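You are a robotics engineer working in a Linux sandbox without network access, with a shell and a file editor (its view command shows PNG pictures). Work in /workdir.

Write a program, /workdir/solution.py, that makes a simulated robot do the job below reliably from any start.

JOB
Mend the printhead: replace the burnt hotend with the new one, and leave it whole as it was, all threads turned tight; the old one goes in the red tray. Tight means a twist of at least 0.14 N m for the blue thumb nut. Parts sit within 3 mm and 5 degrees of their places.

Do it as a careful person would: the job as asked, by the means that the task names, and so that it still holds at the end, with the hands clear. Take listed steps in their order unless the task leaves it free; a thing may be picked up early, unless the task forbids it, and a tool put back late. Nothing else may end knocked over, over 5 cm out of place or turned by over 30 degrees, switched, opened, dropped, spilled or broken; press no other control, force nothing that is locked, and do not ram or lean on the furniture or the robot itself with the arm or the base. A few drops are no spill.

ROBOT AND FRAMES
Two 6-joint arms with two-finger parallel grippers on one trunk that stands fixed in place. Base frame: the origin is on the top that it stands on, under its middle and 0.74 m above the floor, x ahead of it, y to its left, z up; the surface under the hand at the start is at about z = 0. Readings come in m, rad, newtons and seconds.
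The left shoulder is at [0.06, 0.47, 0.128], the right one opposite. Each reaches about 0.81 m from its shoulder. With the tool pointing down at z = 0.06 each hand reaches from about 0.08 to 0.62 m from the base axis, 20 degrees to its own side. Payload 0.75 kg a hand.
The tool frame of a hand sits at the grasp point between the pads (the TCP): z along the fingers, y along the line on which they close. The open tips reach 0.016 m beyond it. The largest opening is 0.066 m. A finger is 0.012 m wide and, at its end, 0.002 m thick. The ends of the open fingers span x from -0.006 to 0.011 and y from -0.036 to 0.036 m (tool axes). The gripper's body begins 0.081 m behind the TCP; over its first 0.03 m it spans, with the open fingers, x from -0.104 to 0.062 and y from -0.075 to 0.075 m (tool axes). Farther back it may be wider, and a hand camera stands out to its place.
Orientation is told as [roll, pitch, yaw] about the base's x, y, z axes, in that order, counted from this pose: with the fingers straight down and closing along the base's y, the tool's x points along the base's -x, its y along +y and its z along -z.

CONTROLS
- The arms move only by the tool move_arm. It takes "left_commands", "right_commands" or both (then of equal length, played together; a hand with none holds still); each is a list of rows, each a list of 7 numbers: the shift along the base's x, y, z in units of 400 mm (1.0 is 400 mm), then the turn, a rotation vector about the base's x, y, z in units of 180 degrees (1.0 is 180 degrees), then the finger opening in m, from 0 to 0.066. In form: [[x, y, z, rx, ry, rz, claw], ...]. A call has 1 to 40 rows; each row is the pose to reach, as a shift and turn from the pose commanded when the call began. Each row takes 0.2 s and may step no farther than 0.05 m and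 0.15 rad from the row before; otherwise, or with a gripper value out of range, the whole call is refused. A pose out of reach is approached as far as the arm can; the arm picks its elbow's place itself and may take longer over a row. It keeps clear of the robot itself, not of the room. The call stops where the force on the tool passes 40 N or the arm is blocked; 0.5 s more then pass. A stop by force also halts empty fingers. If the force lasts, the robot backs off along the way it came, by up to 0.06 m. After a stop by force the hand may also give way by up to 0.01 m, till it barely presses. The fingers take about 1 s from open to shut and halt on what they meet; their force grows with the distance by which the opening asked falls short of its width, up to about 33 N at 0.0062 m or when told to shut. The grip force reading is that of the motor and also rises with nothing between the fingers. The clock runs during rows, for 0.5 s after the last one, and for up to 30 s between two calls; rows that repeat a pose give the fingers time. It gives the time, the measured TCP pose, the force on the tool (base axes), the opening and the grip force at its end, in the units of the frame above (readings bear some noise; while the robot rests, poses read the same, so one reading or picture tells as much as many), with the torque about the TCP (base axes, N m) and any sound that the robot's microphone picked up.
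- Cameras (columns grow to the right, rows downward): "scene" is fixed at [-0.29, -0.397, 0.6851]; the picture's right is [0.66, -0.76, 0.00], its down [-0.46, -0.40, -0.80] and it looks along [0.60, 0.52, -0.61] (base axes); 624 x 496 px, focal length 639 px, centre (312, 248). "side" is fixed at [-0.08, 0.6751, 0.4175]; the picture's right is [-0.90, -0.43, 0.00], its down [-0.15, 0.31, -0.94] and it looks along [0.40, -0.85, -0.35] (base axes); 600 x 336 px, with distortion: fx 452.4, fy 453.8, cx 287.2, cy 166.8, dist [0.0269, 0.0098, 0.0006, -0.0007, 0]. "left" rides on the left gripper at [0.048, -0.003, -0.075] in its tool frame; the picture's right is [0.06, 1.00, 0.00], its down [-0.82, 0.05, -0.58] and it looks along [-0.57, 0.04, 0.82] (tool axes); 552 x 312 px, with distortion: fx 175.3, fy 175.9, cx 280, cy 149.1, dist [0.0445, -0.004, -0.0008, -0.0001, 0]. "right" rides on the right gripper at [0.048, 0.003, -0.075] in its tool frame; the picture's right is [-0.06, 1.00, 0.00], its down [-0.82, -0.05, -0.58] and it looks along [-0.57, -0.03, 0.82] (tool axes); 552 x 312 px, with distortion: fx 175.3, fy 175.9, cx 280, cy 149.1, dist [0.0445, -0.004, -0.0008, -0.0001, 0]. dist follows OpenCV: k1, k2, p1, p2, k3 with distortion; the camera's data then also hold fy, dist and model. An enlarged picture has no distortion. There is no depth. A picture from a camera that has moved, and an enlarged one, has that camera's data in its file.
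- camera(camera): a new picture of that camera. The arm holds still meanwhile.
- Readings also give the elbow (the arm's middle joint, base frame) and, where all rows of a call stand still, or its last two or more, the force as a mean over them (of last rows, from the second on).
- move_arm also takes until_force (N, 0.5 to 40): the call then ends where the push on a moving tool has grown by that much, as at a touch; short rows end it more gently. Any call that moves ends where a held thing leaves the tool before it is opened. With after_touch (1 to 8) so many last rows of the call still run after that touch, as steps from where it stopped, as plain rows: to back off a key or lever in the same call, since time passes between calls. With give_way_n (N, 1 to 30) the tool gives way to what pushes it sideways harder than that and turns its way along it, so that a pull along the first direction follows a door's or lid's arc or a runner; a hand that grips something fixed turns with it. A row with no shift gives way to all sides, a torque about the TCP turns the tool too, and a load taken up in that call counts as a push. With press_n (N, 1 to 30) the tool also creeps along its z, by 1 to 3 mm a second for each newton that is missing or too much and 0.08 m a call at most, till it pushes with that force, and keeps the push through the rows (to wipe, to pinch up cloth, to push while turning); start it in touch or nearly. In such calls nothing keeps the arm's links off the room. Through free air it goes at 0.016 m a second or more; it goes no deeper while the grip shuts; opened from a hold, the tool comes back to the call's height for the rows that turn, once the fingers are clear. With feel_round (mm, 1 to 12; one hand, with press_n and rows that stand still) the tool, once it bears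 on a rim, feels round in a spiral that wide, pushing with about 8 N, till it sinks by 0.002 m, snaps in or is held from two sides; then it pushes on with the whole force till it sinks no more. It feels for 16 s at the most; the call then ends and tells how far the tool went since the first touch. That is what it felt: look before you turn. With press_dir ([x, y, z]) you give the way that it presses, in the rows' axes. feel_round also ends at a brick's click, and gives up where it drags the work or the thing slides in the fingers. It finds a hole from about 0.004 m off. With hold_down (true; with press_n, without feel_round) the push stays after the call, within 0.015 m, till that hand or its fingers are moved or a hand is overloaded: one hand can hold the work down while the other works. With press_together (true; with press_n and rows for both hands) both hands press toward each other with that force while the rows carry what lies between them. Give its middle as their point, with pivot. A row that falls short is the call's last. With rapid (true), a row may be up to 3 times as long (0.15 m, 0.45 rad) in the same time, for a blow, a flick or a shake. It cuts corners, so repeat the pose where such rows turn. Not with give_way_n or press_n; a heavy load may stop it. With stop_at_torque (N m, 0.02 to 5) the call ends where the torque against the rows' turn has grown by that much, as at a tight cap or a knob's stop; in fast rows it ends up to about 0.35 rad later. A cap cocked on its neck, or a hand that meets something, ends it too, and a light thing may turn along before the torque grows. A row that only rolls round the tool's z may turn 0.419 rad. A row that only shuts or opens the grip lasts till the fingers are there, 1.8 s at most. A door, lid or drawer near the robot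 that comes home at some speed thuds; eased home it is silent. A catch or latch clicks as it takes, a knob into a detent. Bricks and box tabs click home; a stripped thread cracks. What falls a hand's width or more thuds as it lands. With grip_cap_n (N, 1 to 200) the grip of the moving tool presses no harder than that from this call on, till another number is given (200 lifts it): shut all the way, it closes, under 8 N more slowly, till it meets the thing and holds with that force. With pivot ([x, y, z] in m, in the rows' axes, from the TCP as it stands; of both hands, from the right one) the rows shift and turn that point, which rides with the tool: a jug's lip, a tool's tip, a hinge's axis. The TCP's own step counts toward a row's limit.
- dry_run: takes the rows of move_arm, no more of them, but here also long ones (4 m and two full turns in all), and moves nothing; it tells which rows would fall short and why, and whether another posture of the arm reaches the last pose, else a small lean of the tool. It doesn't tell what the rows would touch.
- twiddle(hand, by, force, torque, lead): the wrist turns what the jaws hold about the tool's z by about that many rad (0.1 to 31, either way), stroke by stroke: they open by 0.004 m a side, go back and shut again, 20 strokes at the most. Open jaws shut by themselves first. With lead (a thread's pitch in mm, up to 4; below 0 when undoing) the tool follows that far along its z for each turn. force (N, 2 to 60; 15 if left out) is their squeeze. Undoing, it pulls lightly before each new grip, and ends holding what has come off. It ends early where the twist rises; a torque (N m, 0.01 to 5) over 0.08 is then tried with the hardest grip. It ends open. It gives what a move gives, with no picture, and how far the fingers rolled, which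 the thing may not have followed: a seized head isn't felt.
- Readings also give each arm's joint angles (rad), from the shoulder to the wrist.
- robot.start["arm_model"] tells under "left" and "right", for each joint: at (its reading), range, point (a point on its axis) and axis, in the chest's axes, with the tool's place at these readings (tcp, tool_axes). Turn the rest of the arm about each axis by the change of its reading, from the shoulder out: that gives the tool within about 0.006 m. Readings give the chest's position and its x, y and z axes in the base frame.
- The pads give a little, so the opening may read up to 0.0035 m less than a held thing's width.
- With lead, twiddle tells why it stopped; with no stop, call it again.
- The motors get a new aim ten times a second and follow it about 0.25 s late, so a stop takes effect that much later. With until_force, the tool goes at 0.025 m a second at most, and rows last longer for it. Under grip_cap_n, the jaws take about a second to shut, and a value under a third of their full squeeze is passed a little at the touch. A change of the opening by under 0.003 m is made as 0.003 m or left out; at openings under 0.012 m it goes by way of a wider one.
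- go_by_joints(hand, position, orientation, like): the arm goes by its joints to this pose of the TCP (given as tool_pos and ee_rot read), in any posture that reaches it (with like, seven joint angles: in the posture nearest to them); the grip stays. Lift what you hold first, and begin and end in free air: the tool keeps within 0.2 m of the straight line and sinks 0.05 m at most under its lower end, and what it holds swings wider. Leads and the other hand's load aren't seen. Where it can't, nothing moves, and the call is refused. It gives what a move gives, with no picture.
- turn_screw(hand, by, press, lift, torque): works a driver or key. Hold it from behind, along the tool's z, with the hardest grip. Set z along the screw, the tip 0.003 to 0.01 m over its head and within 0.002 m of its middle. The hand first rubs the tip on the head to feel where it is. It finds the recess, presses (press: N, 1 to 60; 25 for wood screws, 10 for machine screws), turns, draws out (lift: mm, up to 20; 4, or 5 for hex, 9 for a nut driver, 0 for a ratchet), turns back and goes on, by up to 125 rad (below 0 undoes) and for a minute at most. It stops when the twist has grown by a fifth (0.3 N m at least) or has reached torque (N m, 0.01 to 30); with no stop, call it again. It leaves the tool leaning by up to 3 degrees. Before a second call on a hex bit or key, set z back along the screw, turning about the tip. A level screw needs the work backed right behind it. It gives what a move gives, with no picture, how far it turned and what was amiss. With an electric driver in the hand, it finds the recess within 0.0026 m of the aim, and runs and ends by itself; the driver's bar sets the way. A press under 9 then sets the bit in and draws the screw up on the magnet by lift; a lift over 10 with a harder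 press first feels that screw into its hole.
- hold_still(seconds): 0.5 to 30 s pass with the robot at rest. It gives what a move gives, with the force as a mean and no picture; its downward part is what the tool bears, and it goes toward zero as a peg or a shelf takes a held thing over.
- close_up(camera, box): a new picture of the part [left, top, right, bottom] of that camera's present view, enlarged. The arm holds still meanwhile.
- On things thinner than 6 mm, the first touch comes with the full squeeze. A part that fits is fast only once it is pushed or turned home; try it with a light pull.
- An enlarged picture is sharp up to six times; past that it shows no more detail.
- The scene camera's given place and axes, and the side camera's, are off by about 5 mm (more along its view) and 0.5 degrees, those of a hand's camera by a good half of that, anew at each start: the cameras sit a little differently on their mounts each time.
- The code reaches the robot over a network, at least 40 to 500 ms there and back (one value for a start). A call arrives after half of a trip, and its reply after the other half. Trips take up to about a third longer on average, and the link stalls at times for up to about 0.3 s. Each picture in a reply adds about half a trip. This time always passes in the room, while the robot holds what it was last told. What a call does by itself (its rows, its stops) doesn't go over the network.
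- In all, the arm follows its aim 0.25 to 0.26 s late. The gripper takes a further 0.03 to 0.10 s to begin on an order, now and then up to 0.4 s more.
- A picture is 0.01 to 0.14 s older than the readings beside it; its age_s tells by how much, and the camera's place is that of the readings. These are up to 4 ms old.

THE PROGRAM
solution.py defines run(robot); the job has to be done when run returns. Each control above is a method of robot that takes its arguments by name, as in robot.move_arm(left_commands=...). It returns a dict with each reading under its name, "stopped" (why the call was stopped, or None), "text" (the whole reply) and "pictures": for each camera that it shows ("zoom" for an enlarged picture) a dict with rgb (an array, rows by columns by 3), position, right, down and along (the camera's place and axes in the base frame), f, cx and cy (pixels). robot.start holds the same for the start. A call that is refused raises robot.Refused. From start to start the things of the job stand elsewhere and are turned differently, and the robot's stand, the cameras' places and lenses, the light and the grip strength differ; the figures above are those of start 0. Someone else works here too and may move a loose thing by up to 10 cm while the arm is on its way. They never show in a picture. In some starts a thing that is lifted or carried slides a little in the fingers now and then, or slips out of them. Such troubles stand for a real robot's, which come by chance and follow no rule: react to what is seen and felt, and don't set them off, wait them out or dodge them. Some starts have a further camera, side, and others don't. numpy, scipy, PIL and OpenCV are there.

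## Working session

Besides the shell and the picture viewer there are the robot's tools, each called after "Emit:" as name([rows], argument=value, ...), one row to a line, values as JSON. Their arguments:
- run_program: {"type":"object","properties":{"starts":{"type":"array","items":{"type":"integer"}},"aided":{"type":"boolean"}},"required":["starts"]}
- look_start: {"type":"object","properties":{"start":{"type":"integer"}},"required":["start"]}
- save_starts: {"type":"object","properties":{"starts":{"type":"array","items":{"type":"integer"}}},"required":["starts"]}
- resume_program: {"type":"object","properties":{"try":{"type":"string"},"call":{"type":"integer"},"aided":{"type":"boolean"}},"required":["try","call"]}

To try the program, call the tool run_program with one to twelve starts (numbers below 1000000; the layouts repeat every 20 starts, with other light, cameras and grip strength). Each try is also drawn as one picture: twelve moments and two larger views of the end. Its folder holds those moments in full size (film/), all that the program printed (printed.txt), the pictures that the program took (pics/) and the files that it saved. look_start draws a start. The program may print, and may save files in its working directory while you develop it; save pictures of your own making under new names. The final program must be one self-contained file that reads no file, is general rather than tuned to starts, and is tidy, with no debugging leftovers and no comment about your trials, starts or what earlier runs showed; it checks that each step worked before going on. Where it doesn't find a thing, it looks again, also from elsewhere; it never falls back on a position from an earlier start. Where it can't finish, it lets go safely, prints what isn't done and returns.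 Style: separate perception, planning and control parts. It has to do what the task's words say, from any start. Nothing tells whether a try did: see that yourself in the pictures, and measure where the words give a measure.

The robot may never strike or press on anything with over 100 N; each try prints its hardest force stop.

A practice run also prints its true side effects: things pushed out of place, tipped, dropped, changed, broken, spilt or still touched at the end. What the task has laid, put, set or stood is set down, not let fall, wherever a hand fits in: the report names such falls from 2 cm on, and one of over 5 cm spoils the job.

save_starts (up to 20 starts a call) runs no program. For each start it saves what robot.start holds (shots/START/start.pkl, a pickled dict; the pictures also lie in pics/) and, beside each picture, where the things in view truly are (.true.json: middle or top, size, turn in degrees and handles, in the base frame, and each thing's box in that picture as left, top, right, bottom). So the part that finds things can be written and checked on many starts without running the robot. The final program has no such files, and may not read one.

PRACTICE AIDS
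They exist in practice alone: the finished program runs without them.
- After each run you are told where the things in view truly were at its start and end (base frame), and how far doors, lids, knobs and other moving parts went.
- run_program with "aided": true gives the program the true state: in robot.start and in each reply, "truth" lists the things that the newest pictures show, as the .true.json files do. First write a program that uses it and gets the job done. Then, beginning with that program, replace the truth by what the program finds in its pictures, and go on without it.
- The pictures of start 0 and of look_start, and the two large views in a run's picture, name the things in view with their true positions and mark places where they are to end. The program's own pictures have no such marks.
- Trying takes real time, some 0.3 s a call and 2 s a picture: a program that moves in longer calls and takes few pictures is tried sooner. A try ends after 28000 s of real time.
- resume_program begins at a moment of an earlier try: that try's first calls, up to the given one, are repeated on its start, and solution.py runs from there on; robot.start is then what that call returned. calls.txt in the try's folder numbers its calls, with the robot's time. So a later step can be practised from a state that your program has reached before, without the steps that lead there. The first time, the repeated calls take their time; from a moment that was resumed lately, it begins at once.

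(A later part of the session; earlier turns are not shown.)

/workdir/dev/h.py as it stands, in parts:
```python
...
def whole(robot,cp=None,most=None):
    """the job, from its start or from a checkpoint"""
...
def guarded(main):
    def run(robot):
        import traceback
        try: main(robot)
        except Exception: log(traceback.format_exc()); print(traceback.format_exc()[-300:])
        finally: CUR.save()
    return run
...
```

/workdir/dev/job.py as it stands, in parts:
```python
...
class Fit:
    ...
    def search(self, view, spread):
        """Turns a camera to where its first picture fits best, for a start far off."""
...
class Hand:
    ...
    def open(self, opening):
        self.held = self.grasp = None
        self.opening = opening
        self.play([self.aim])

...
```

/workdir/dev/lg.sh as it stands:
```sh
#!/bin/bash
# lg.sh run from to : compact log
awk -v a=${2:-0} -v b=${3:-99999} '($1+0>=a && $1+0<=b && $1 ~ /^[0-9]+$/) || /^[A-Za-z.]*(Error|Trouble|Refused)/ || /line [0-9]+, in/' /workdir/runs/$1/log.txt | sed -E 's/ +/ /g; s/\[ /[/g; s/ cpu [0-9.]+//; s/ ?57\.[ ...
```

Emit:
run_program(starts=[211,214])

```text
start 211: the program ran to its end; ended at 963 s after 798 calls; force stops 0; side effects: none; picture: runs/033_start211/film.png
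truly, at the start (base frame, m): new hotend middle [0.076, 0.078, 0.011], turned 89.0 degrees; orange fan cover middle [0.235, 0.07, 0.087], turned -90.0 degrees; blue thumb nut middle [0.235, 0.108, 0.108], turned -90.0 degrees; blue thumb nut middle [0.235, 0.032, 0.108], turned -90.0 degrees; burnt hotend middle [0.235, 0.07, 0.074], turned -90.0 degrees; head scrap top [0.22, -0.135, 0.016], turned -90.0 degrees; leaflet middle [0.515, -0.02, 0.133], turned -90.0 degrees; red tray middle [0.22, -0.135, 0.024], turned -90.0 degrees; printhead middle [0.235, 0.07, 0.06], turned -90.0 degrees; printhead kit board middle [0.25, 0.07, 0.019], turned -90.0 degrees; blue cloth middle [0.264, 0.515, 0.023], its own corners [[0.187, 0.538, 0.001], [0.194, 0.426, 0.007], [0.341, 0.549, 0.001], [0.248, 0.576, 0.018]], 21% lying open
truly, at the end (base frame, m): new hotend middle [0.235, 0.069, 0.074], turned -167.0 degrees; orange fan cover middle [0.235, 0.069, 0.087], turned -90.0 degrees; blue thumb nut middle [0.234, 0.108, 0.108], turned 100.0 degrees; blue thumb nut middle [0.234, 0.032, 0.108], turned 107.0 degrees; burnt hotend middle [0.218, -0.128, 0.027], turned 89.0 degrees; head scrap top [0.22, -0.135, 0.016], turned -90.0 degrees; blue cloth middle [0.264, 0.515, 0.023], its own corners [[0.187, 0.538, 0.001], [0.194, 0.426, 0.007], [0.341, 0.549, 0.001], [0.248, 0.576, 0.018]], 21% lying open; leaflet middle [0.544, -0.85, 0.333], turned -90.0 degrees
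The hotend is replaced, the cover is on and both nuts are tight.

start 214: the program ran to its end; ended at 1019 s after 855 calls; force stops 0; side effects: none; picture: runs/033_start214/film.png
truly, at the start (base frame, m): new hotend middle [0.228, 0.206, 0.023], turned 140.0 degrees; orange fan cover middle [0.285, 0.02, 0.087], turned -90.0 degrees; blue thumb nut middle [0.285, 0.058, 0.108], turned -90.0 degrees; blue thumb nut middle [0.285, -0.018, 0.108], turned -90.0 degrees; burnt hotend middle [0.285, 0.02, 0.074], turned -90.0 degrees; head scrap top [0.27, -0.185, 0.016], turned -90.0 degrees; red tray middle [0.27, -0.185, 0.024], turned -90.0 degrees; printhead middle [0.285, 0.02, 0.06], turned -90.0 degrees; printhead kit board middle [0.3, 0.02, 0.019], turned -90.0 degrees; leaflet middle [0.599, -0.075, 0.133], turned -84.0 degrees; blue cloth middle [0.314, 0.465, 0.023], its own corners [[0.237, 0.488, 0.001], [0.244, 0.376, 0.007], [0.391, 0.499, 0.001], [0.298, 0.526, 0.018]], 21% lying open
truly, at the end (base frame, m): new hotend middle [0.285, 0.02, 0.074], turned -145.0 degrees; orange fan cover middle [0.285, 0.02, 0.087], turned -90.0 degrees; blue thumb nut middle [0.285, 0.058, 0.108], turned 104.0 degrees; blue thumb nut middle [0.285, -0.018, 0.108], turned -31.0 degrees; burnt hotend middle [0.27, -0.178, 0.027], turned 90.0 degrees; head scrap top [0.27, -0.185, 0.016], turned -90.0 degrees; blue cloth middle [0.314, 0.465, 0.023], its own corners [[0.237, 0.488, 0.001], [0.244, 0.376, 0.007], [0.391, 0.499, 0.001], [0.298, 0.526, 0.018]], 21% lying open; leaflet middle [0.594, -0.9, 0.333], turned -90.0 degrees; red tray middle [0.27, -0.185, 0.024], turned -90.0 degrees
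Trouble: the arm stopped: stopped in row 7 (left hand): the held thing left the tool; the commanded pose is now the measured one.
The hotend is replaced, the cover is on and both nuts are tight.
```

```bash
cd /workdir
cat > dev/stub.py <<'E'
import sys; sys.path.insert(0,'/workdir/dev')
from h import *
run=guarded(lambda robot: whole(robot,most=20))
E
cp dev/stub.py solution.py
```

```text
(no output)
```

Emit:
run_program(starts=[100,102,104,105,107,110,112,116,117,118], aided=true)

```text
start 100: the program ran to its end; ended at 1008 s after 829 calls; force stops 0; side effects: none; picture: runs/034_start100/film.png
truly, at the start (base frame, m): new hotend middle [0.201, 0.133, 0.023], turned 171.0 degrees; orange fan cover middle [0.285, 0.02, 0.087], turned -90.0 degrees; blue thumb nut middle [0.285, 0.058, 0.108], turned -90.0 degrees; blue thumb nut middle [0.285, -0.018, 0.108], turned -90.0 degrees; burnt hotend middle [0.285, 0.02, 0.074], turned -90.0 degrees; head scrap top [0.27, -0.185, 0.016], turned -90.0 degrees; red tray middle [0.27, -0.185, 0.024], turned -90.0 degrees; printhead middle [0.285, 0.02, 0.06], turned -90.0 degrees; printhead kit board middle [0.3, 0.02, 0.019], turned -90.0 degrees; leaflet middle [0.583, -0.059, 0.133], turned -101.0 degrees; blue cloth middle [0.314, 0.465, 0.023], its own corners [[0.237, 0.488, 0.001], [0.244, 0.376, 0.007], [0.391, 0.499, 0.001], [0.298, 0.526, 0.018]], 21% lying open
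truly, at the end (base frame, m): new hotend middle [0.285, 0.02, 0.074], turned 18.0 degrees; orange fan cover middle [0.285, 0.019, 0.087], turned -90.0 degrees; blue thumb nut middle [0.286, 0.058, 0.108], turned 88.0 degrees; blue thumb nut middle [0.285, -0.018, 0.108], turned 85.0 degrees; burnt hotend middle [0.269, -0.191, 0.027], turned -90.0 degrees; head scrap top [0.27, -0.185, 0.016], turned -90.0 degrees; blue cloth middle [0.314, 0.465, 0.023], its own corners [[0.237, 0.488, 0.001], [0.244, 0.376, 0.007], [0.391, 0.499, 0.001], [0.298, 0.526, 0.018]], 21% lying open; leaflet middle [0.594, -0.9, 0.333], turned -90.0 degrees; red tray middle [0.27, -0.185, 0.024], turned -90.0 degrees
The hotend is replaced, the cover is on and both nuts are tight.

start 102: the program ran to its end; ended at 962 s after 802 calls; force stops 0; side effects: none; picture: runs/034_start102/film.png
truly, at the start (base frame, m): new hotend middle [0.207, -0.023, 0.025], turned 17.0 degrees; orange fan cover middle [0.235, 0.07, 0.087], turned -90.0 degrees; blue thumb nut middle [0.235, 0.108, 0.108], turned -90.0 degrees; blue thumb nut middle [0.235, 0.032, 0.108], turned -90.0 degrees; burnt hotend middle [0.235, 0.07, 0.074], turned -90.0 degrees; head scrap top [0.22, -0.135, 0.016], turned -90.0 degrees; printhead middle [0.235, 0.07, 0.06], turned -90.0 degrees; red tray middle [0.22, -0.135, 0.024], turned -90.0 degrees; leaflet middle [0.52, 0.005, 0.133], turned -77.0 degrees; printhead kit board middle [0.25, 0.07, 0.019], turned -90.0 degrees; blue cloth middle [0.264, 0.515, 0.023], its own corners [[0.187, 0.538, 0.001], [0.194, 0.426, 0.007], [0.341, 0.549, 0.001], [0.248, 0.576, 0.018]], 21% lying open
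truly, at the end (base frame, m): new hotend middle [0.235, 0.069, 0.074], turned 11.0 degrees; orange fan cover middle [0.235, 0.069, 0.087], turned -90.0 degrees; blue thumb nut middle [0.235, 0.108, 0.108], turned 101.0 degrees; blue thumb nut middle [0.235, 0.032, 0.108], turned 101.0 degrees; burnt hotend middle [0.219, -0.129, 0.027], turned 89.0 degrees; head scrap top [0.22, -0.135, 0.016], turned -90.0 degrees; blue cloth middle [0.264, 0.515, 0.023], its own corners [[0.187, 0.538, 0.001], [0.194, 0.426, 0.007], [0.341, 0.549, 0.001], [0.248, 0.576, 0.018]], 21% lying open; leaflet middle [0.544, -0.85, 0.333], turned -90.0 degrees
The hotend is replaced, the cover is on and both nuts are tight.

start 104: the program ran to its end; ended at 981 s after 792 calls; force stops 0; side effects: none; picture: runs/034_start104/film.png
truly, at the start (base frame, m): new hotend middle [0.22, 0.076, 0.023], turned -7.0 degrees; orange fan cover middle [0.285, -0.03, 0.087], turned -90.0 degrees; blue thumb nut middle [0.285, 0.008, 0.108], turned -90.0 degrees; blue thumb nut middle [0.285, -0.068, 0.108], turned -90.0 degrees; burnt hotend middle [0.285, -0.03, 0.074], turned -90.0 degrees; head scrap top [0.27, -0.235, 0.016], turned -90.0 degrees; red tray middle [0.27, -0.235, 0.024], turned -90.0 degrees; printhead middle [0.285, -0.03, 0.06], turned -90.0 degrees; printhead kit board middle [0.3, -0.03, 0.019], turned -90.0 degrees; leaflet middle [0.574, -0.145, 0.133], turned -88.0 degrees; blue cloth middle [0.314, 0.415, 0.023], its own corners [[0.237, 0.438, 0.001], [0.244, 0.326, 0.007], [0.391, 0.449, 0.001], [0.298, 0.476, 0.018]], 21% lying open
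truly, at the end (base frame, m): new hotend middle [0.285, -0.029, 0.074], turned -10.0 degrees; orange fan cover middle [0.285, -0.029, 0.087], turned -90.0 degrees; blue thumb nut middle [0.285, 0.009, 0.108], turned 100.0 degrees; blue thumb nut middle [0.285, -0.067, 0.108], turned -113.0 degrees; burnt hotend middle [0.265, -0.232, 0.027], turned -179.0 degrees; head scrap top [0.27, -0.235, 0.016], turned -90.0 degrees; blue cloth middle [0.314, 0.415, 0.023], its own corners [[0.237, 0.438, 0.001], [0.244, 0.326, 0.007], [0.391, 0.449, 0.001], [0.298, 0.476, 0.018]], 21% lying open; red tray middle [0.27, -0.235, 0.024], turned -90.0 degrees
The hotend is replaced, the cover is on and both nuts are tight.

start 105: the program ran to its end; ended at 1129 s after 856 calls; force stops 0; side effects: none; picture: runs/034_start105/film.png
truly, at the start (base frame, m): new hotend middle [0.221, 0.197, 0.023], turned -46.0 degrees; orange fan cover middle [0.235, 0.07, 0.087], turned -90.0 degrees; blue thumb nut middle [0.235, 0.108, 0.108], turned -90.0 degrees; blue thumb nut middle [0.235, 0.032, 0.108], turned -90.0 degrees; burnt hotend middle [0.235, 0.07, 0.074], turned -90.0 degrees; head scrap top [0.22, -0.135, 0.016], turned -90.0 degrees; red tray middle [0.22, -0.135, 0.024], turned -90.0 degrees; leaflet middle [0.515, 0.052, 0.133], turned -99.0 degrees; printhead middle [0.235, 0.07, 0.06], turned -90.0 degrees; printhead kit board middle [0.25, 0.07, 0.019], turned -90.0 degrees; blue cloth middle [0.264, 0.515, 0.023], its own corners [[0.187, 0.539, 0.001], [0.194, 0.426, 0.007], [0.341, 0.549, 0.001], [0.248, 0.576, 0.018]], 21% lying open
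truly, at the end (base frame, m): new hotend middle [0.235, 0.07, 0.074], turned -22.0 degrees; orange fan cover middle [0.235, 0.07, 0.087], turned -90.0 degrees; blue thumb nut middle [0.235, 0.108, 0.108], turned -55.0 degrees; blue thumb nut middle [0.234, 0.032, 0.108], turned 111.0 degrees; burnt hotend middle [0.219, -0.128, 0.027], turned 89.0 degrees; head scrap top [0.22, -0.135, 0.016], turned -90.0 degrees; blue cloth middle [0.264, 0.515, 0.023], its own corners [[0.187, 0.539, 0.001], [0.194, 0.426, 0.007], [0.341, 0.549, 0.001], [0.248, 0.576, 0.018]], 21% lying open; leaflet middle [0.544, -0.85, 0.333], turned -90.0 degrees
The hotend is replaced, the cover is on and both nuts are tight.

start 107: the program ran to its end; ended at 1017 s after 779 calls; force stops 0; side effects: none; picture: runs/034_start107/film.png
truly, at the start (base frame, m): new hotend middle [0.219, -0.046, 0.023], turned -130.0 degrees; orange fan cover middle [0.235, 0.07, 0.087], turned -90.0 degrees; blue thumb nut middle [0.235, 0.108, 0.108], turned -90.0 degrees; blue thumb nut middle [0.235, 0.032, 0.108], turned -90.0 degrees; burnt hotend middle [0.235, 0.07, 0.074], turned -90.0 degrees; head scrap top [0.22, -0.135, 0.016], turned -90.0 degrees; printhead middle [0.235, 0.07, 0.06], turned -90.0 degrees; printhead kit board middle [0.25, 0.07, 0.019], turned -90.0 degrees; leaflet middle [0.528, 0.123, 0.133], turned -82.0 degrees; red tray middle [0.22, -0.135, 0.024], turned -90.0 degrees; blue cloth middle [0.264, 0.515, 0.023], its own corners [[0.187, 0.539, 0.001], [0.194, 0.426, 0.007], [0.341, 0.549, 0.001], [0.248, 0.576, 0.018]], 21% lying open
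truly, at the end (base frame, m): new hotend middle [0.235, 0.071, 0.074], turned -168.0 degrees; orange fan cover middle [0.235, 0.07, 0.087], turned -90.0 degrees; blue thumb nut middle [0.235, 0.109, 0.108], turned 103.0 degrees; blue thumb nut middle [0.235, 0.033, 0.108], turned 104.0 degrees; burnt hotend middle [0.219, -0.141, 0.027], turned -89.0 degrees; head scrap top [0.22, -0.135, 0.016], turned -90.0 degrees; blue cloth middle [0.264, 0.515, 0.023], its own corners [[0.187, 0.539, 0.001], [0.194, 0.426, 0.007], [0.341, 0.549, 0.001], [0.248, 0.576, 0.018]], 21% lying open; leaflet middle [0.544, -0.85, 0.333], turned -90.0 degrees
The hotend is replaced, the cover is on and both nuts are tight.

start 110: the program ran to its end; ended at 934 s after 794 calls; force stops 0; side effects: none; picture: runs/034_start110/film.png
truly, at the start (base frame, m): new hotend middle [0.224, 0.173, 0.023], turned -128.0 degrees; orange fan cover middle [0.285, 0.02, 0.087], turned -90.0 degrees; blue thumb nut middle [0.285, 0.058, 0.108], turned -90.0 degrees; blue thumb nut middle [0.285, -0.018, 0.108], turned -90.0 degrees; burnt hotend middle [0.285, 0.02, 0.074], turned -90.0 degrees; head scrap top [0.27, -0.185, 0.016], turned -90.0 degrees; red tray middle [0.27, -0.185, 0.024], turned -90.0 degrees; printhead middle [0.285, 0.02, 0.06], turned -90.0 degrees; printhead kit board middle [0.3, 0.02, 0.019], turned -90.0 degrees; leaflet middle [0.557, -0.043, 0.133], turned -93.0 degrees; blue cloth middle [0.314, 0.465, 0.023], its own corners [[0.237, 0.488, 0.001], [0.244, 0.376, 0.007], [0.391, 0.499, 0.001], [0.298, 0.526, 0.018]], 21% lying open
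truly, at the end (base frame, m): new hotend middle [0.285, 0.021, 0.074], turned 15.0 degrees; orange fan cover middle [0.285, 0.021, 0.087], turned -90.0 degrees; blue thumb nut middle [0.285, 0.059, 0.108], turned 106.0 degrees; blue thumb nut middle [0.285, -0.017, 0.108], turned 86.0 degrees; burnt hotend middle [0.267, -0.184, 0.027], turned -179.0 degrees; head scrap top [0.27, -0.185, 0.016], turned -90.0 degrees; blue cloth middle [0.314, 0.465, 0.023], its own corners [[0.237, 0.488, 0.001], [0.244, 0.376, 0.007], [0.391, 0.499, 0.001], [0.298, 0.526, 0.018]], 21% lying open; leaflet middle [0.594, -0.9, 0.333], turned -90.0 degrees
Trouble: the fan cover slid in the fingers.
The hotend is replaced, the cover is on and both nuts are tight.

start 112: the program ran to its end; ended at 986 s after 836 calls; force stops 0; side effects: none; picture: runs/034_start112/film.png
truly, at the start (base frame, m): new hotend middle [0.148, 0.193, 0.011], turned 84.0 degrees; orange fan cover middle [0.285, 0.02, 0.087], turned -90.0 degrees; blue thumb nut middle [0.285, 0.058, 0.108], turned -90.0 degrees; blue thumb nut middle [0.285, -0.018, 0.108], turned -90.0 degrees; burnt hotend middle [0.285, 0.02, 0.074], turned -90.0 degrees; head scrap top [0.27, -0.185, 0.016], turned -90.0 degrees; printhead middle [0.285, 0.02, 0.06], turned -90.0 degrees; printhead kit board middle [0.3, 0.02, 0.019], turned -90.0 degrees; red tray middle [0.27, -0.185, 0.024], turned -90.0 degrees; leaflet middle [0.603, -0.045, 0.133], turned -88.0 degrees; blue cloth middle [0.314, 0.465, 0.023], its own corners [[0.237, 0.488, 0.001], [0.244, 0.376, 0.007], [0.391, 0.499, 0.001], [0.298, 0.526, 0.018]], 21% lying open
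truly, at the end (base frame, m): new hotend middle [0.285, 0.02, 0.074], turned -100.0 degrees; orange fan cover middle [0.285, 0.02, 0.087], turned -90.0 degrees; blue thumb nut middle [0.285, 0.058, 0.108], turned 107.0 degrees; blue thumb nut middle [0.285, -0.018, 0.108], turned 100.0 degrees; burnt hotend middle [0.269, -0.18, 0.027], turned 90.0 degrees; head scrap top [0.27, -0.185, 0.016], turned -90.0 degrees; blue cloth middle [0.314, 0.465, 0.023], its own corners [[0.237, 0.488, 0.001], [0.244, 0.376, 0.007], [0.391, 0.499, 0.001], [0.298, 0.526, 0.018]], 21% lying open; leaflet middle [0.594, -0.9, 0.333], turned -90.0 degrees; red tray middle [0.27, -0.185, 0.024], turned -90.0 degrees
Trouble: the thumb nut slid in the fingers.
The hotend is replaced, the cover is on and both nuts are tight.

start 116: the program ran to its end; ended at 1222 s after 826 calls; force stops 0; side effects: none; picture: runs/034_start116/film.png
truly, at the start (base frame, m): new hotend middle [0.217, 0.171, 0.023], turned -17.0 degrees; orange fan cover middle [0.285, 0.02, 0.087], turned -90.0 degrees; blue thumb nut middle [0.285, 0.058, 0.108], turned -90.0 degrees; blue thumb nut middle [0.285, -0.018, 0.108], turned -90.0 degrees; burnt hotend middle [0.285, 0.02, 0.074], turned -90.0 degrees; head scrap top [0.27, -0.185, 0.016], turned -90.0 degrees; printhead middle [0.285, 0.02, 0.06], turned -90.0 degrees; printhead kit board middle [0.3, 0.02, 0.019], turned -90.0 degrees; red tray middle [0.27, -0.185, 0.024], turned -90.0 degrees; blue cloth middle [0.314, 0.465, 0.023], its own corners [[0.237, 0.488, 0.001], [0.244, 0.376, 0.007], [0.391, 0.499, 0.001], [0.298, 0.526, 0.018]], 21% lying open; leaflet middle [0.598, -0.089, 0.133], turned -87.0 degrees
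truly, at the end (base frame, m): new hotend middle [0.286, 0.02, 0.074], turned -13.0 degrees; orange fan cover middle [0.286, 0.02, 0.087], turned -90.0 degrees; blue thumb nut middle [0.285, 0.058, 0.108], turned 90.0 degrees; blue thumb nut middle [0.286, -0.018, 0.108], turned -75.0 degrees; burnt hotend middle [0.278, -0.184, 0.027], turned -1.0 degrees; head scrap top [0.27, -0.185, 0.016], turned -90.0 degrees; blue cloth middle [0.314, 0.465, 0.023], its own corners [[0.237, 0.488, 0.001], [0.244, 0.376, 0.007], [0.391, 0.499, 0.001], [0.298, 0.526, 0.018]], 21% lying open; leaflet middle [0.594, -0.9, 0.333], turned -90.0 degrees; red tray middle [0.27, -0.185, 0.024], turned -90.0 degrees
The hotend is replaced, the cover is on and both nuts are tight.

start 117: the program ran to its end; ended at 1226 s after 716 calls; force stops 0; side effects: none; picture: runs/034_start117/film.png
truly, at the start (base frame, m): new hotend middle [0.228, 0.259, 0.024], turned 78.0 degrees; orange fan cover middle [0.235, 0.07, 0.087], turned -90.0 degrees; blue thumb nut middle [0.235, 0.108, 0.108], turned -90.0 degrees; blue thumb nut middle [0.235, 0.032, 0.108], turned -90.0 degrees; burnt hotend middle [0.235, 0.07, 0.074], turned -90.0 degrees; head scrap top [0.22, -0.135, 0.016], turned -90.0 degrees; printhead middle [0.235, 0.07, 0.06], turned -90.0 degrees; leaflet middle [0.52, 0.071, 0.133], turned -82.0 degrees; printhead kit board middle [0.25, 0.07, 0.019], turned -90.0 degrees; blue cloth middle [0.264, 0.515, 0.023], its own corners [[0.187, 0.538, 0.001], [0.194, 0.426, 0.007], [0.341, 0.549, 0.001], [0.248, 0.576, 0.018]], 21% lying open; leaflet middle [0.544, -0.85, 0.333], turned -90.0 degrees; red tray middle [0.22, -0.135, 0.024], turned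 -90.0 degrees
truly, at the end (base frame, m): new hotend middle [0.235, 0.069, 0.074], turned -11.0 degrees; orange fan cover middle [0.236, 0.069, 0.087], turned -90.0 degrees; blue thumb nut middle [0.235, 0.108, 0.108], turned 92.0 degrees; blue thumb nut middle [0.235, 0.032, 0.108], turned 68.0 degrees; burnt hotend middle [0.218, -0.128, 0.027], turned 90.0 degrees; head scrap top [0.22, -0.135, 0.016], turned -90.0 degrees; blue cloth middle [0.264, 0.515, 0.023], its own corners [[0.187, 0.538, 0.001], [0.194, 0.426, 0.007], [0.341, 0.549, 0.001], [0.248, 0.576, 0.018]], 21% lying open; leaflet middle [0.544, -0.85, 0.333], turned -90.0 degrees
Trouble: the fan cover is not where it was expected.
The hotend is replaced, the cover is on and both nuts are tight.

start 118: the program ran to its end; ended at 1318 s after 799 calls; force stops 0; side effects: none; picture: runs/034_start118/film.png
truly, at the start (base frame, m): new hotend middle [0.261, 0.149, 0.023], turned -44.0 degrees; orange fan cover middle [0.285, 0.02, 0.087], turned -90.0 degrees; blue thumb nut middle [0.285, 0.058, 0.108], turned -90.0 degrees; blue thumb nut middle [0.285, -0.018, 0.108], turned -90.0 degrees; burnt hotend middle [0.285, 0.02, 0.074], turned -90.0 degrees; head scrap top [0.27, -0.185, 0.016], turned -90.0 degrees; red tray middle [0.27, -0.185, 0.024], turned -90.0 degrees; printhead middle [0.285, 0.02, 0.06], turned -90.0 degrees; printhead kit board middle [0.3, 0.02, 0.019], turned -90.0 degrees; leaflet middle [0.574, 0.072, 0.133], turned -96.0 degrees; blue cloth middle [0.314, 0.465, 0.023], its own corners [[0.237, 0.489, 0.001], [0.244, 0.376, 0.007], [0.391, 0.499, 0.001], [0.298, 0.526, 0.018]], 21% lying open
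truly, at the end (base frame, m): new hotend middle [0.286, 0.02, 0.074], turned -31.0 degrees; orange fan cover middle [0.286, 0.02, 0.087], turned -90.0 degrees; blue thumb nut middle [0.286, 0.058, 0.108], turned 117.0 degrees; blue thumb nut middle [0.285, -0.018, 0.108], turned -84.0 degrees; burnt hotend middle [0.275, -0.183, 0.027], turned 0.0 degrees; head scrap top [0.27, -0.185, 0.016], turned -90.0 degrees; blue cloth middle [0.314, 0.465, 0.023], its own corners [[0.237, 0.489, 0.001], [0.244, 0.376, 0.007], [0.391, 0.499, 0.001], [0.298, 0.526, 0.018]], 21% lying open; leaflet middle [0.594, -0.9, 0.333], turned -90.0 degrees; red tray middle [0.27, -0.185, 0.024], turned -90.0 degrees
Trouble: the fan cover slid in the fingers.
Trouble: the new hotend is not where it was expected.
The hotend is replaced, the cover is on and both nuts are tight.
```

```bash
cd /workdir
cat > dev/t47.py <<'E'
import re,glob,sys
for f in sorted(sum((glob.glob(f'/workdir/runs/{r}*/log.txt') for r in sys.argv[1:]),[])):
    seqs=[]
    for l in open(f):
        if '== screw_on' in l: seqs.append([])
        elif seqs and '<wind>' in l: seqs[-1].append('w'+l.split('-> ')[1].split()[0][1:]+f"({len(l.split('fr ')[1].split('->')[0].split())-1})")
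        elif seqs and 'thumb nut' in l and ' T[' in l:
            m=re.search(r'T\[(.*?)\] y(-?\d+)',l); seqs[-1].append(f'{m.group(1).split()[2]}/{m.group(2)}')
    print(f.split('/')[-2][9:],' || '.join(' '.join(s[-6:]) for s in seqs))
E
python3 dev/t47.py 034 032_start114 032_start119
```

```text
114 98/47 w.12(24) 97/71 w.21(12) 96/-75 w.24(1) || 7/-73 || 98/-98 w.08(24) 97/-75 w.25(10) 96/148 w.30(1)
119 98/47 w.06(24) 97/70 w.26(10) 96/-67 w.31(1) || 98/53 w.06(24) 97/78 w.20(12) 96/-66 w.29(1)
100 98/-145 w.05(24) 97/-122 w.26(11) 96/86 w.23(1) || 98/-132 w.06(4) 97/-108 w.27(12) 96/88 w.24(1)
102 98/-141 w.08(24) 97/-117 w.24(10) 96/103 w.28(1) || 98/-139 w.06(24) 97/-115 w.24(11) 96/101 w.26(1)
104 98/27 w.05(4) 97/51 w.24(12) 96/-112 w.30(5) || 98/-140 w.09(24) 97/-115 w.30(11) 96/101 w.30(1)
105 98/-138 w.07(24) 97/-115 w.24(10) 96/111 w.27(1) || 98/58 w.07(24) 97/82 w.20(11) 96/-54 w.27(4)
107 98/-138 w.08(24) 97/-115 w.24(10) 96/107 w.25(1) || 98/-143 w.07(24) 97/-120 w.25(10) 96/104 w.25(1)
110 98/-139 w.05(4) 97/-116 w.25(12) 96/86 w.27(2) || 98/-143 w.09(24) 97/-121 w.27(10) 96/106 w.29(1)
112 98/-142 w.07(24) 97/-119 w.20(12) 96/100 w.26(1) || 7/-105 7/-105 23/-105 130/30 109/109 127/109 || 98/-132 w.08(24) 97/-109 w.26(10) 96/111 w.33(1)
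116 98/49 w.05(4) 97/73 w.23(11) 96/-75 w.23(1) || 98/-139 w.08(24) 97/-115 w.27(11) 96/91 w.25(1)
117 98/-154 w.04(4) 97/-131 w.24(13) 96/69 w.27(1) || 98/-151 w.03(4) 97/-127 w.27(11) 96/92 w.25(1)
118 98/37 w.07(24) 97/61 w.25(10) 96/-79 w.28(1) || 98/-130 w.03(4) 97/-106 w.25(10) 96/118 w.27(1)
```

```bash
cd /workdir; for d in runs/034_*; do echo "$(basename $d): $(grep -h -E "<gone>|TROUBLE|SOUND|<find>.*False" $d/log.txt | sed -E 's/^ *([0-9]+) +[0-9]+ /\1 /; s/TROUBLE //; s/the //g; s/is not where it was expected/!exp/; s/thumb //; s/ \[.*//' | cut -c1-40 | head -9 | tr '\n' ';')"; done; python3 dev/t41.py 034 | grep ':'; dev/lg.sh 034_start117 | grep -B4 -A4 TROUBLE | cut -c1-150
```

```text
034_start100: 
034_start102: 293 burnt hotend !exp;
034_start104: 
034_start105: 
034_start107: 
034_start110: 393 fan cover slid in fingers;
034_start112: 687 nut slid in fingers;
034_start116: 
034_start117: 389 fan cover !exp;391 fan cover !exp;
034_start118: 256 fan cover slid in fingers;381 new hotend !exp;383 new hotend !exp;
034_start117 [-7, 189, 24] 386:orange fa [68,-107,27]->[67,-116,27] | 392:orange fa [67,-116,27]->[66,-137,27]
034_start118 [-24, 129, 23] 378:new hoten [18,132,23]->[7,125,23] | 384:new hoten [7,125,23]->[-47,93,23]
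 373 683 l (361/417) corr 0.2 | new hotend [(34/38)/(21/21)] at [-0.1 -0.7 62.2] z[0.2 0.5] T[0 -1 62] y-11 t0 tool [-5. 0.1 16. ] w20.4
 378 689 l (370/420) corr 2.1 | new hotend [(61/68)/(0/0)] at [-0.1 -0.5 62.9] z[0.1 0.6] T[0 -1 62] y-11 t0 tool [-28.2 -2.2 35.6] w34.5
 385 702 == build_in fan cover
 385 702 <reach> right fan cover lean 30 wrist az -89 cam up open 66
 389 715 TROUBLE the fan cover is not where it was expected
 389 715 r (268/315) corr 5.3 | fan cover [(2/308)/(3/243)] at [68.2 -107.7 14.3] z[0.3 -0.2] T[66 -138 15] y-90 t0 tool [-23.8 4. 45.6] w66.0
 391 715 <find> fan cover right True [304.3 -70. 26.5] [-0. 0.]
 391 715 TROUBLE the fan cover is not where it was expected
 394 734 <recover>
 400 734 == build_in fan cover
 400 734 <reach> left fan cover lean 25 wrist az 90 cam up open 66
 404 749 l (138/166) corr 8.3 | fan cover [(302/307)/(123/128)] at [66.6 -138.2 14.3] z[0.3 -0.1] T[66 -138 15] y-90 t0 tool [-19. -10.5 41.6] w66.0
```

```bash
cd /workdir; ls; ls src; wc -l src/*.py; cat build.py; diff -r src src_033 && echo same
```

```text
build.py
dev
mont.py
pics
runs
shots
solution.py
src
src_027
src_028
src_030
src_031
src_032
src_033
src_old1
start0
view
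10_geometry.py
20_solids.py
30_things.py
40_fitting.py
50_bench.py
60_plan.py
70_hand.py
80_work.py
90_job.py
  170 src/10_geometry.py
  163 src/20_solids.py
  162 src/30_things.py
  356 src/40_fitting.py
  297 src/50_bench.py
  213 src/60_plan.py
  187 src/70_hand.py
  407 src/80_work.py
   52 src/90_job.py
 2007 total
import glob,sys
text=''.join(open(f).read() for f in sorted(glob.glob('/workdir/src/*.py')))
open('/workdir/dev/job.py','w').write(text)
if 'final' in sys.argv: open('/workdir/solution.py','w').write(text)
compile(text,'job','exec'); print(len(text.splitlines()),'lines')
same
```

```bash
cd /workdir; cat src/10_geometry.py src/20_solids.py
```

```text
import contextlib
import functools
import itertools
from collections import namedtuple

import cv2
import numpy as np
from scipy.spatial import ConvexHull
from scipy.spatial.transform import Rotation

MM = 0.001
DEG = np.pi / 180
X, Y, Z = np.eye(3)


# ======================================================================================
# Geometry: poses are 4 x 4 matrices, lengths are metres
# ======================================================================================

def unit(v):
    return np.asarray(v, float) / np.linalg.norm(v)


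def turn(vector):
    return Rotation.from_rotvec(np.array(vector, float)).as_matrix()


def turn_vector(rotation):
    return Rotation.from_matrix(np.array(rotation)).as_rotvec()


def angle_between(a, b):
    return float(np.arccos(np.clip(unit(a) @ unit(b), -1, 1)))


def swing(a, b):
    """The shortest rotation that takes direction a to direction b."""
    axis = np.cross(a, b)
    if np.linalg.norm(axis) < 1e-9:
        axis = np.cross(a, X if abs(unit(a)[0]) < 0.9 else Y)
    return turn(unit(axis) * angle_between(a, b))


def pose(position=(0, 0, 0), rotation=np.eye(3)):
    result = np.eye(4)
    result[:3, :3], result[:3, 3] = rotation, position
    return result


def inverse(frame):
    return pose(-frame[:3, :3].T @ frame[:3, 3], frame[:3, :3].T)


def carry(frame, points):
    return np.asarray(points, float) @ frame[:3, :3].T + frame[:3, 3]


def shifted(frame, shift):
    return pose(frame[:3, 3] + shift, frame[:3, :3])


def nudged(frame, step):
    """The frame shifted by step[:3] and turned about its origin by step[3:] (base axes)."""
    return pose(frame[:3, 3] + step[:3], turn(step[3:]) @ frame[:3, :3])


def step_between(start, end):
    return np.r_[end[:3, 3] - start[:3, 3], turn_vector(end[:3, :3] @ start[:3, :3].T)]


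def spun(frame, angle):
    """The frame turned about its own z."""
    return frame @ pose(rotation=turn(Z * angle))


def turned_about(frame, point, vector):
    return pose(point, turn(vector)) @ shifted(frame, -point)


def wrapped(angle):
    return (angle + np.pi) % (2 * np.pi) - np.pi


FINGERS_DOWN = np.diag([-1.0, 1.0, -1.0])


class Chain:
    """Kinematics of one arm, from the model that the robot gives."""

    MOVING = [0, 1, 3, 4, 5, 6]
    INWARD_SWING = 1.33

    def __init__(self, start, side):
        model = start["arm_model"][side]
        chest = np.array(start["chest position"])
        self.rest = np.array(model["at"])[self.MOVING]
        self.limits = np.array(model["range"])[self.MOVING]
        self.limits[0, 1] = self.INWARD_SWING
        self.points = np.array(model["point"])[self.MOVING] + chest
        self.axes = np.array([unit(model["axis"][i]) for i in self.MOVING])
        axes = Rotation.from_matrix(np.array(model["tool_axes"]).T).as_matrix()
        self.tool = pose(np.array(model["tcp"]) + chest, axes)
        self.span = np.linalg.norm(self.points[[2, 4]] - self.points[[1, 2]], axis=1).sum()

    def lay_out(self, joints):
        """The tool's pose, and each joint's place and axis."""
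        turns = Rotation.from_rotvec(self.axes * (joints - self.rest)[:, None]).as_matrix()
        link, points, axes = np.eye(4), [], []
        for rotation, point, axis in zip(turns, self.points, self.axes):
            points.append(carry(link, point))
            axes.append(link[:3, :3] @ axis)
            link = link @ pose(point - rotation @ point, rotation)
        return link @ self.tool, np.array(points), np.array(axes)

    def forward(self, joints):
        return self.lay_out(joints)[0]

    def jacobian(self, joints):
        tool, points, axes = self.lay_out(joints)
        return tool, np.vstack([np.cross(axes, tool[:3, 3] - points).T, axes.T])

    def posture(self, target):
        """The joint angles for a pose with the elbow up and the wrist bent down, or None."""
        wrist = carry(target @ inverse(self.tool), self.points[4])
        if np.linalg.norm(wrist - self.points[1]) > self.span:
            return None
        now, then = (point - self.points[0] for point in (self.points[4], wrist))
        seed = self.rest.copy()
        seed[0] += wrapped(np.arctan2(then[1], then[0]) - np.arctan2(now[1], now[0])) * self.axes[0, 2]
        joints = self.solve(target, seed)
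        if joints is not None:
            if wrapped(joints[4]) < 0:
                joints[3:] = joints[3] + np.pi, -joints[4], joints[5] + np.pi
            joints[3:] = wrapped(joints[3:])
        return joints

    def solve(self, target, seed):
        """The joint angles near seed that give the target pose, or None."""
        joints = np.array(seed, float)
        for _ in range(40):
            tool, jacobian = self.jacobian(joints)
            error = step_between(tool, target)
            if np.abs(error).max() < 1e-6:
                return joints
            step = np.linalg.solve(jacobian.T @ jacobian + 1e-6 * np.eye(6), jacobian.T @ error)
            joints += step / max(1.0, np.abs(step).max() / 0.4)
        return None

    def margins(self, joints):
        return np.minimum(joints - self.limits[:, 0], self.limits[:, 1] - joints)

    def line(self, joints, target, stride=0.02):
        """Joint angles, one set a row, that lead the tool straight to the target, or None."""
        here = self.forward(joints)
        step = step_between(here, target)
        count = int(max(np.linalg.norm(step[:3]) / stride, np.linalg.norm(step[3:]) / 0.1)) + 1
        path = []
        for k in range(1, count + 1):
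            joints = self.solve(nudged(here, step * k / count), joints)
            if joints is None or self.margins(joints).min() < -0.05:
                return None
            path.append(joints)
        return path

    def sweep(self, start, end):
        """Joint angles, one set a row, that change evenly from start to end."""
        tools = [self.forward(joints) for joints in np.linspace(start, end, 9)]
        steps = np.array([step_between(a, b) for a, b in zip(tools, tools[1:])])
        pace = max(np.linalg.norm(steps[:, :3], axis=1).max() / 0.03, np.linalg.norm(steps[:, 3:], axis=1).max() / 0.11)
        return list(np.linspace(start, end, int(8 * pace) + 2)[1:])


# ======================================================================================
# Shapes: every thing is a few convex solids, each of one paint
# ======================================================================================

PAINTS = {
    "nothing": (128, 128, 128), "robot": (32, 31, 31), "table": (115, 120, 130),
    "board": (160, 148, 125), "grey": (100, 100, 105), "black": (40, 40, 42),
    "steel": (135, 135, 138), "burnt": (60, 43, 34), "orange": (185, 95, 42),
    "blue": (35, 70, 150), "red": (160, 40, 38), "tray": (165, 66, 62), "bore": (14, 20, 40),
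    "soot": (42, 39, 39),
}
PAINT = {name: index for index, name in enumerate(PAINTS)}
ROUGH = np.inf
FAR = 0.03
BOTH = (-1, 1)


class Solid:
    """The convex hull of some corners, true to the real thing within error (both in mm)."""

    def __init__(self, corners, paint, error=0.15):
        self.corners = np.array(corners, float) * MM
        self.paint, self.error = PAINT[paint], error * MM
        hull = ConvexHull(self.corners)
        self.planes = hull.equations[np.unique(hull.equations.round(7), axis=0, return_index=True)[1]]
        self.middle = (self.corners.min(axis=0) + self.corners.max(axis=0)) / 2
        self.radius = np.linalg.norm(self.corners - self.middle, axis=1).max()
        face, corner = np.nonzero(hull.neighbors > np.arange(len(hull.neighbors))[:, None])
        normals = hull.equations[np.c_[face, hull.neighbors[face, corner]], :3]
        ends = np.c_[hull.simplices[face, (corner + 1) % 3], hull.simplices[face, (corner + 2) % 3]]
        flatness = (normals[:, 0] * normals[:, 1]).sum(axis=1)
        self.edges, self.edge_normals = ends[flatness < 0.99999], normals[flatness < 0.99999]

    def skin(self):
        """Points along the edges, the closer together the smaller the solid is."""
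        spacing = max(2 * MM, self.radius / 10)
        points = np.concatenate([np.linspace(a, b, int(np.linalg.norm(b - a) / spacing) + 2)
                                 for a, b in self.corners[self.edges]])
        return points[np.unique((points / spacing).round(), axis=0, return_index=True)[1]]

    def entry(self, origin, rays):
        """How far each unit ray goes before it enters the solid (inf where it misses)."""
        result = np.full(len(rays), np.inf)
        offset = self.middle - origin
        near = np.flatnonzero(offset @ offset - (rays @ offset) ** 2 < self.radius ** 2)
        slope = rays[near] @ self.planes[:, :3].T
        reach = -(self.planes[:, :3] @ origin + self.planes[:, 3]) / (slope + 1e-15)
        enter = np.where(slope < 0, reach, -np.inf).max(axis=1)
        leave = np.where(slope < 0, np.inf, reach).min(axis=1)
        hit = (enter < leave) & (enter > 0)
        result[near[hit]] = enter[hit]
        return result

    def distance(self, points):
        """A lower bound on how near the points come, below zero inside and FAR at most."""
        near = points[((points - self.middle) ** 2).sum(axis=1) < (self.radius + FAR) ** 2]
        return (near @ self.planes[:, :3].T + self.planes[:, 3]).max(axis=1).min(initial=FAR)


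def block(xs, ys, zs, paint, bevel=0.0, **error):
    corners = np.array(list(itertools.product(xs, ys, zs)), float)
    if bevel:
        inward = np.sign(corners.mean(axis=0) - corners) * bevel
        corners = np.concatenate([corners + inward * (1 - axis) for axis in (X, Y, Z)])
    return Solid(corners, paint, **error)


def drum(profile, paint, at=(0, 0), sides=36, **error):
    """A solid of revolution about z from (radius, height) pairs."""
    angles = np.arange(sides) * 2 * np.pi / sides
    return Solid([(at[0] + radius * np.cos(a), at[1] + radius * np.sin(a), height)
                  for radius, height in profile for a in angles], paint, **error)


def rod(radius, zs, paint, at=(0, 0), sides=36, **error):
    return drum([(radius, z) for z in zs], paint, at, sides, **error)


def basin(half_x, half_y, corner, floor, height, taper, paint):
    """A floor and four walls with rounded upright edges, narrower by taper at the foot."""
    rim = [np.array([sx * (half_x - corner + corner * np.cos(a)), sy * (half_y - corner + corner * np.sin(a))])
           for sx in BOTH for sy in BOTH for a in np.linspace(0, np.pi / 2, 5)]
    walls = [[point for point in rim if s * point[k] > half - corner / 3]
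             for k, half in enumerate((half_x, half_y)) for s in BOTH]
    foot = 1 - taper / np.array([half_x, half_y])
    return [Solid([*((*point * foot, 0) for point in outline), *((*point, top) for point in outline)], paint, 0.8)
            for outline, top in ((rim, floor), *((wall, height) for wall in walls))]


class Body:
    """A shape at its believed pose."""

    def __init__(self, name, solids, frame):
        self.name, self.solids, self.pose = name, solids, np.array(frame)
        self.radius = max(np.linalg.norm(solid.middle) + solid.radius for solid in solids)

    def at(self, frame):
        return Body(self.name, self.solids, frame)

    @property
    def position(self):
        return self.pose[:3, 3].copy()

    @property
    def axis(self):
        return self.pose[:3, 2].copy()

    @property
    def skin(self):
        return carry(self.pose, np.concatenate([solid.skin for solid in self.solids]))

    @property
    def bottom(self):
        return min(carry(self.pose, solid.corners)[:, 2].min() for solid in self.solids)

    def entry(self, origin, rays):
        """Range and paint of what each ray meets first on this body."""
        local_origin, local_rays = carry(inverse(self.pose), origin), rays @ self.pose[:3, :3]
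        ranges = np.array([solid.entry(local_origin, local_rays) for solid in self.solids])
        first = ranges.argmin(axis=0)
        return ranges.min(axis=0), np.array([solid.paint for solid in self.solids])[first]

    def distance(self, points):
        local = carry(inverse(self.pose), points)
        local = local[(local ** 2).sum(axis=1) < (self.radius + FAR) ** 2]
        return min(solid.distance(local) for solid in self.solids) if len(local) else FAR


def gap(bodies, others):
    """How near two sets of bodies come to each other, FAR at most."""
    pairs = [(a, b) for a in bodies for b in others
             if np.linalg.norm(a.position - b.position) < a.radius + b.radius + FAR]
    return min((b.distance(a.skin) for pair in pairs for a, b in (pair, pair[::-1])), default=FAR)


def slack(shift_mm, turn_deg, rise_mm=None, tilt_deg=None):
    """Uncertainty of a pose; height and tilt may be known better or worse than the rest."""
    rise_mm = shift_mm if rise_mm is None else rise_mm
    tilt_deg = turn_deg if tilt_deg is None else tilt_deg
    return np.r_[np.array([shift_mm, shift_mm, rise_mm]) * MM,
                 np.array([tilt_deg, tilt_deg, turn_deg]) * DEG]


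def within(frame, other, tolerance):
    return np.all(np.abs(step_between(frame, other)) < tolerance)


def hidden(points, eye, bodies):
    """Which of the points the bodies hide from the eye."""
    ranges = np.linalg.norm(points - eye, axis=1)
    return cast(bodies, eye, (points - eye) / ranges[:, None])[0] < ranges


def cast(bodies, origin, rays):
    """Range, paint and body number of what each ray meets first."""
    ranges, paints = map(np.array, zip(*(body.entry(origin, rays) for body in bodies)))
    owner = ranges.argmin(axis=0)
    nearest = ranges.min(axis=0)
    paint = np.where(np.isinf(nearest), PAINT["nothing"], paints[owner, np.arange(len(rays))])
    return nearest, paint, np.where(np.isinf(nearest), -1, owner)
```

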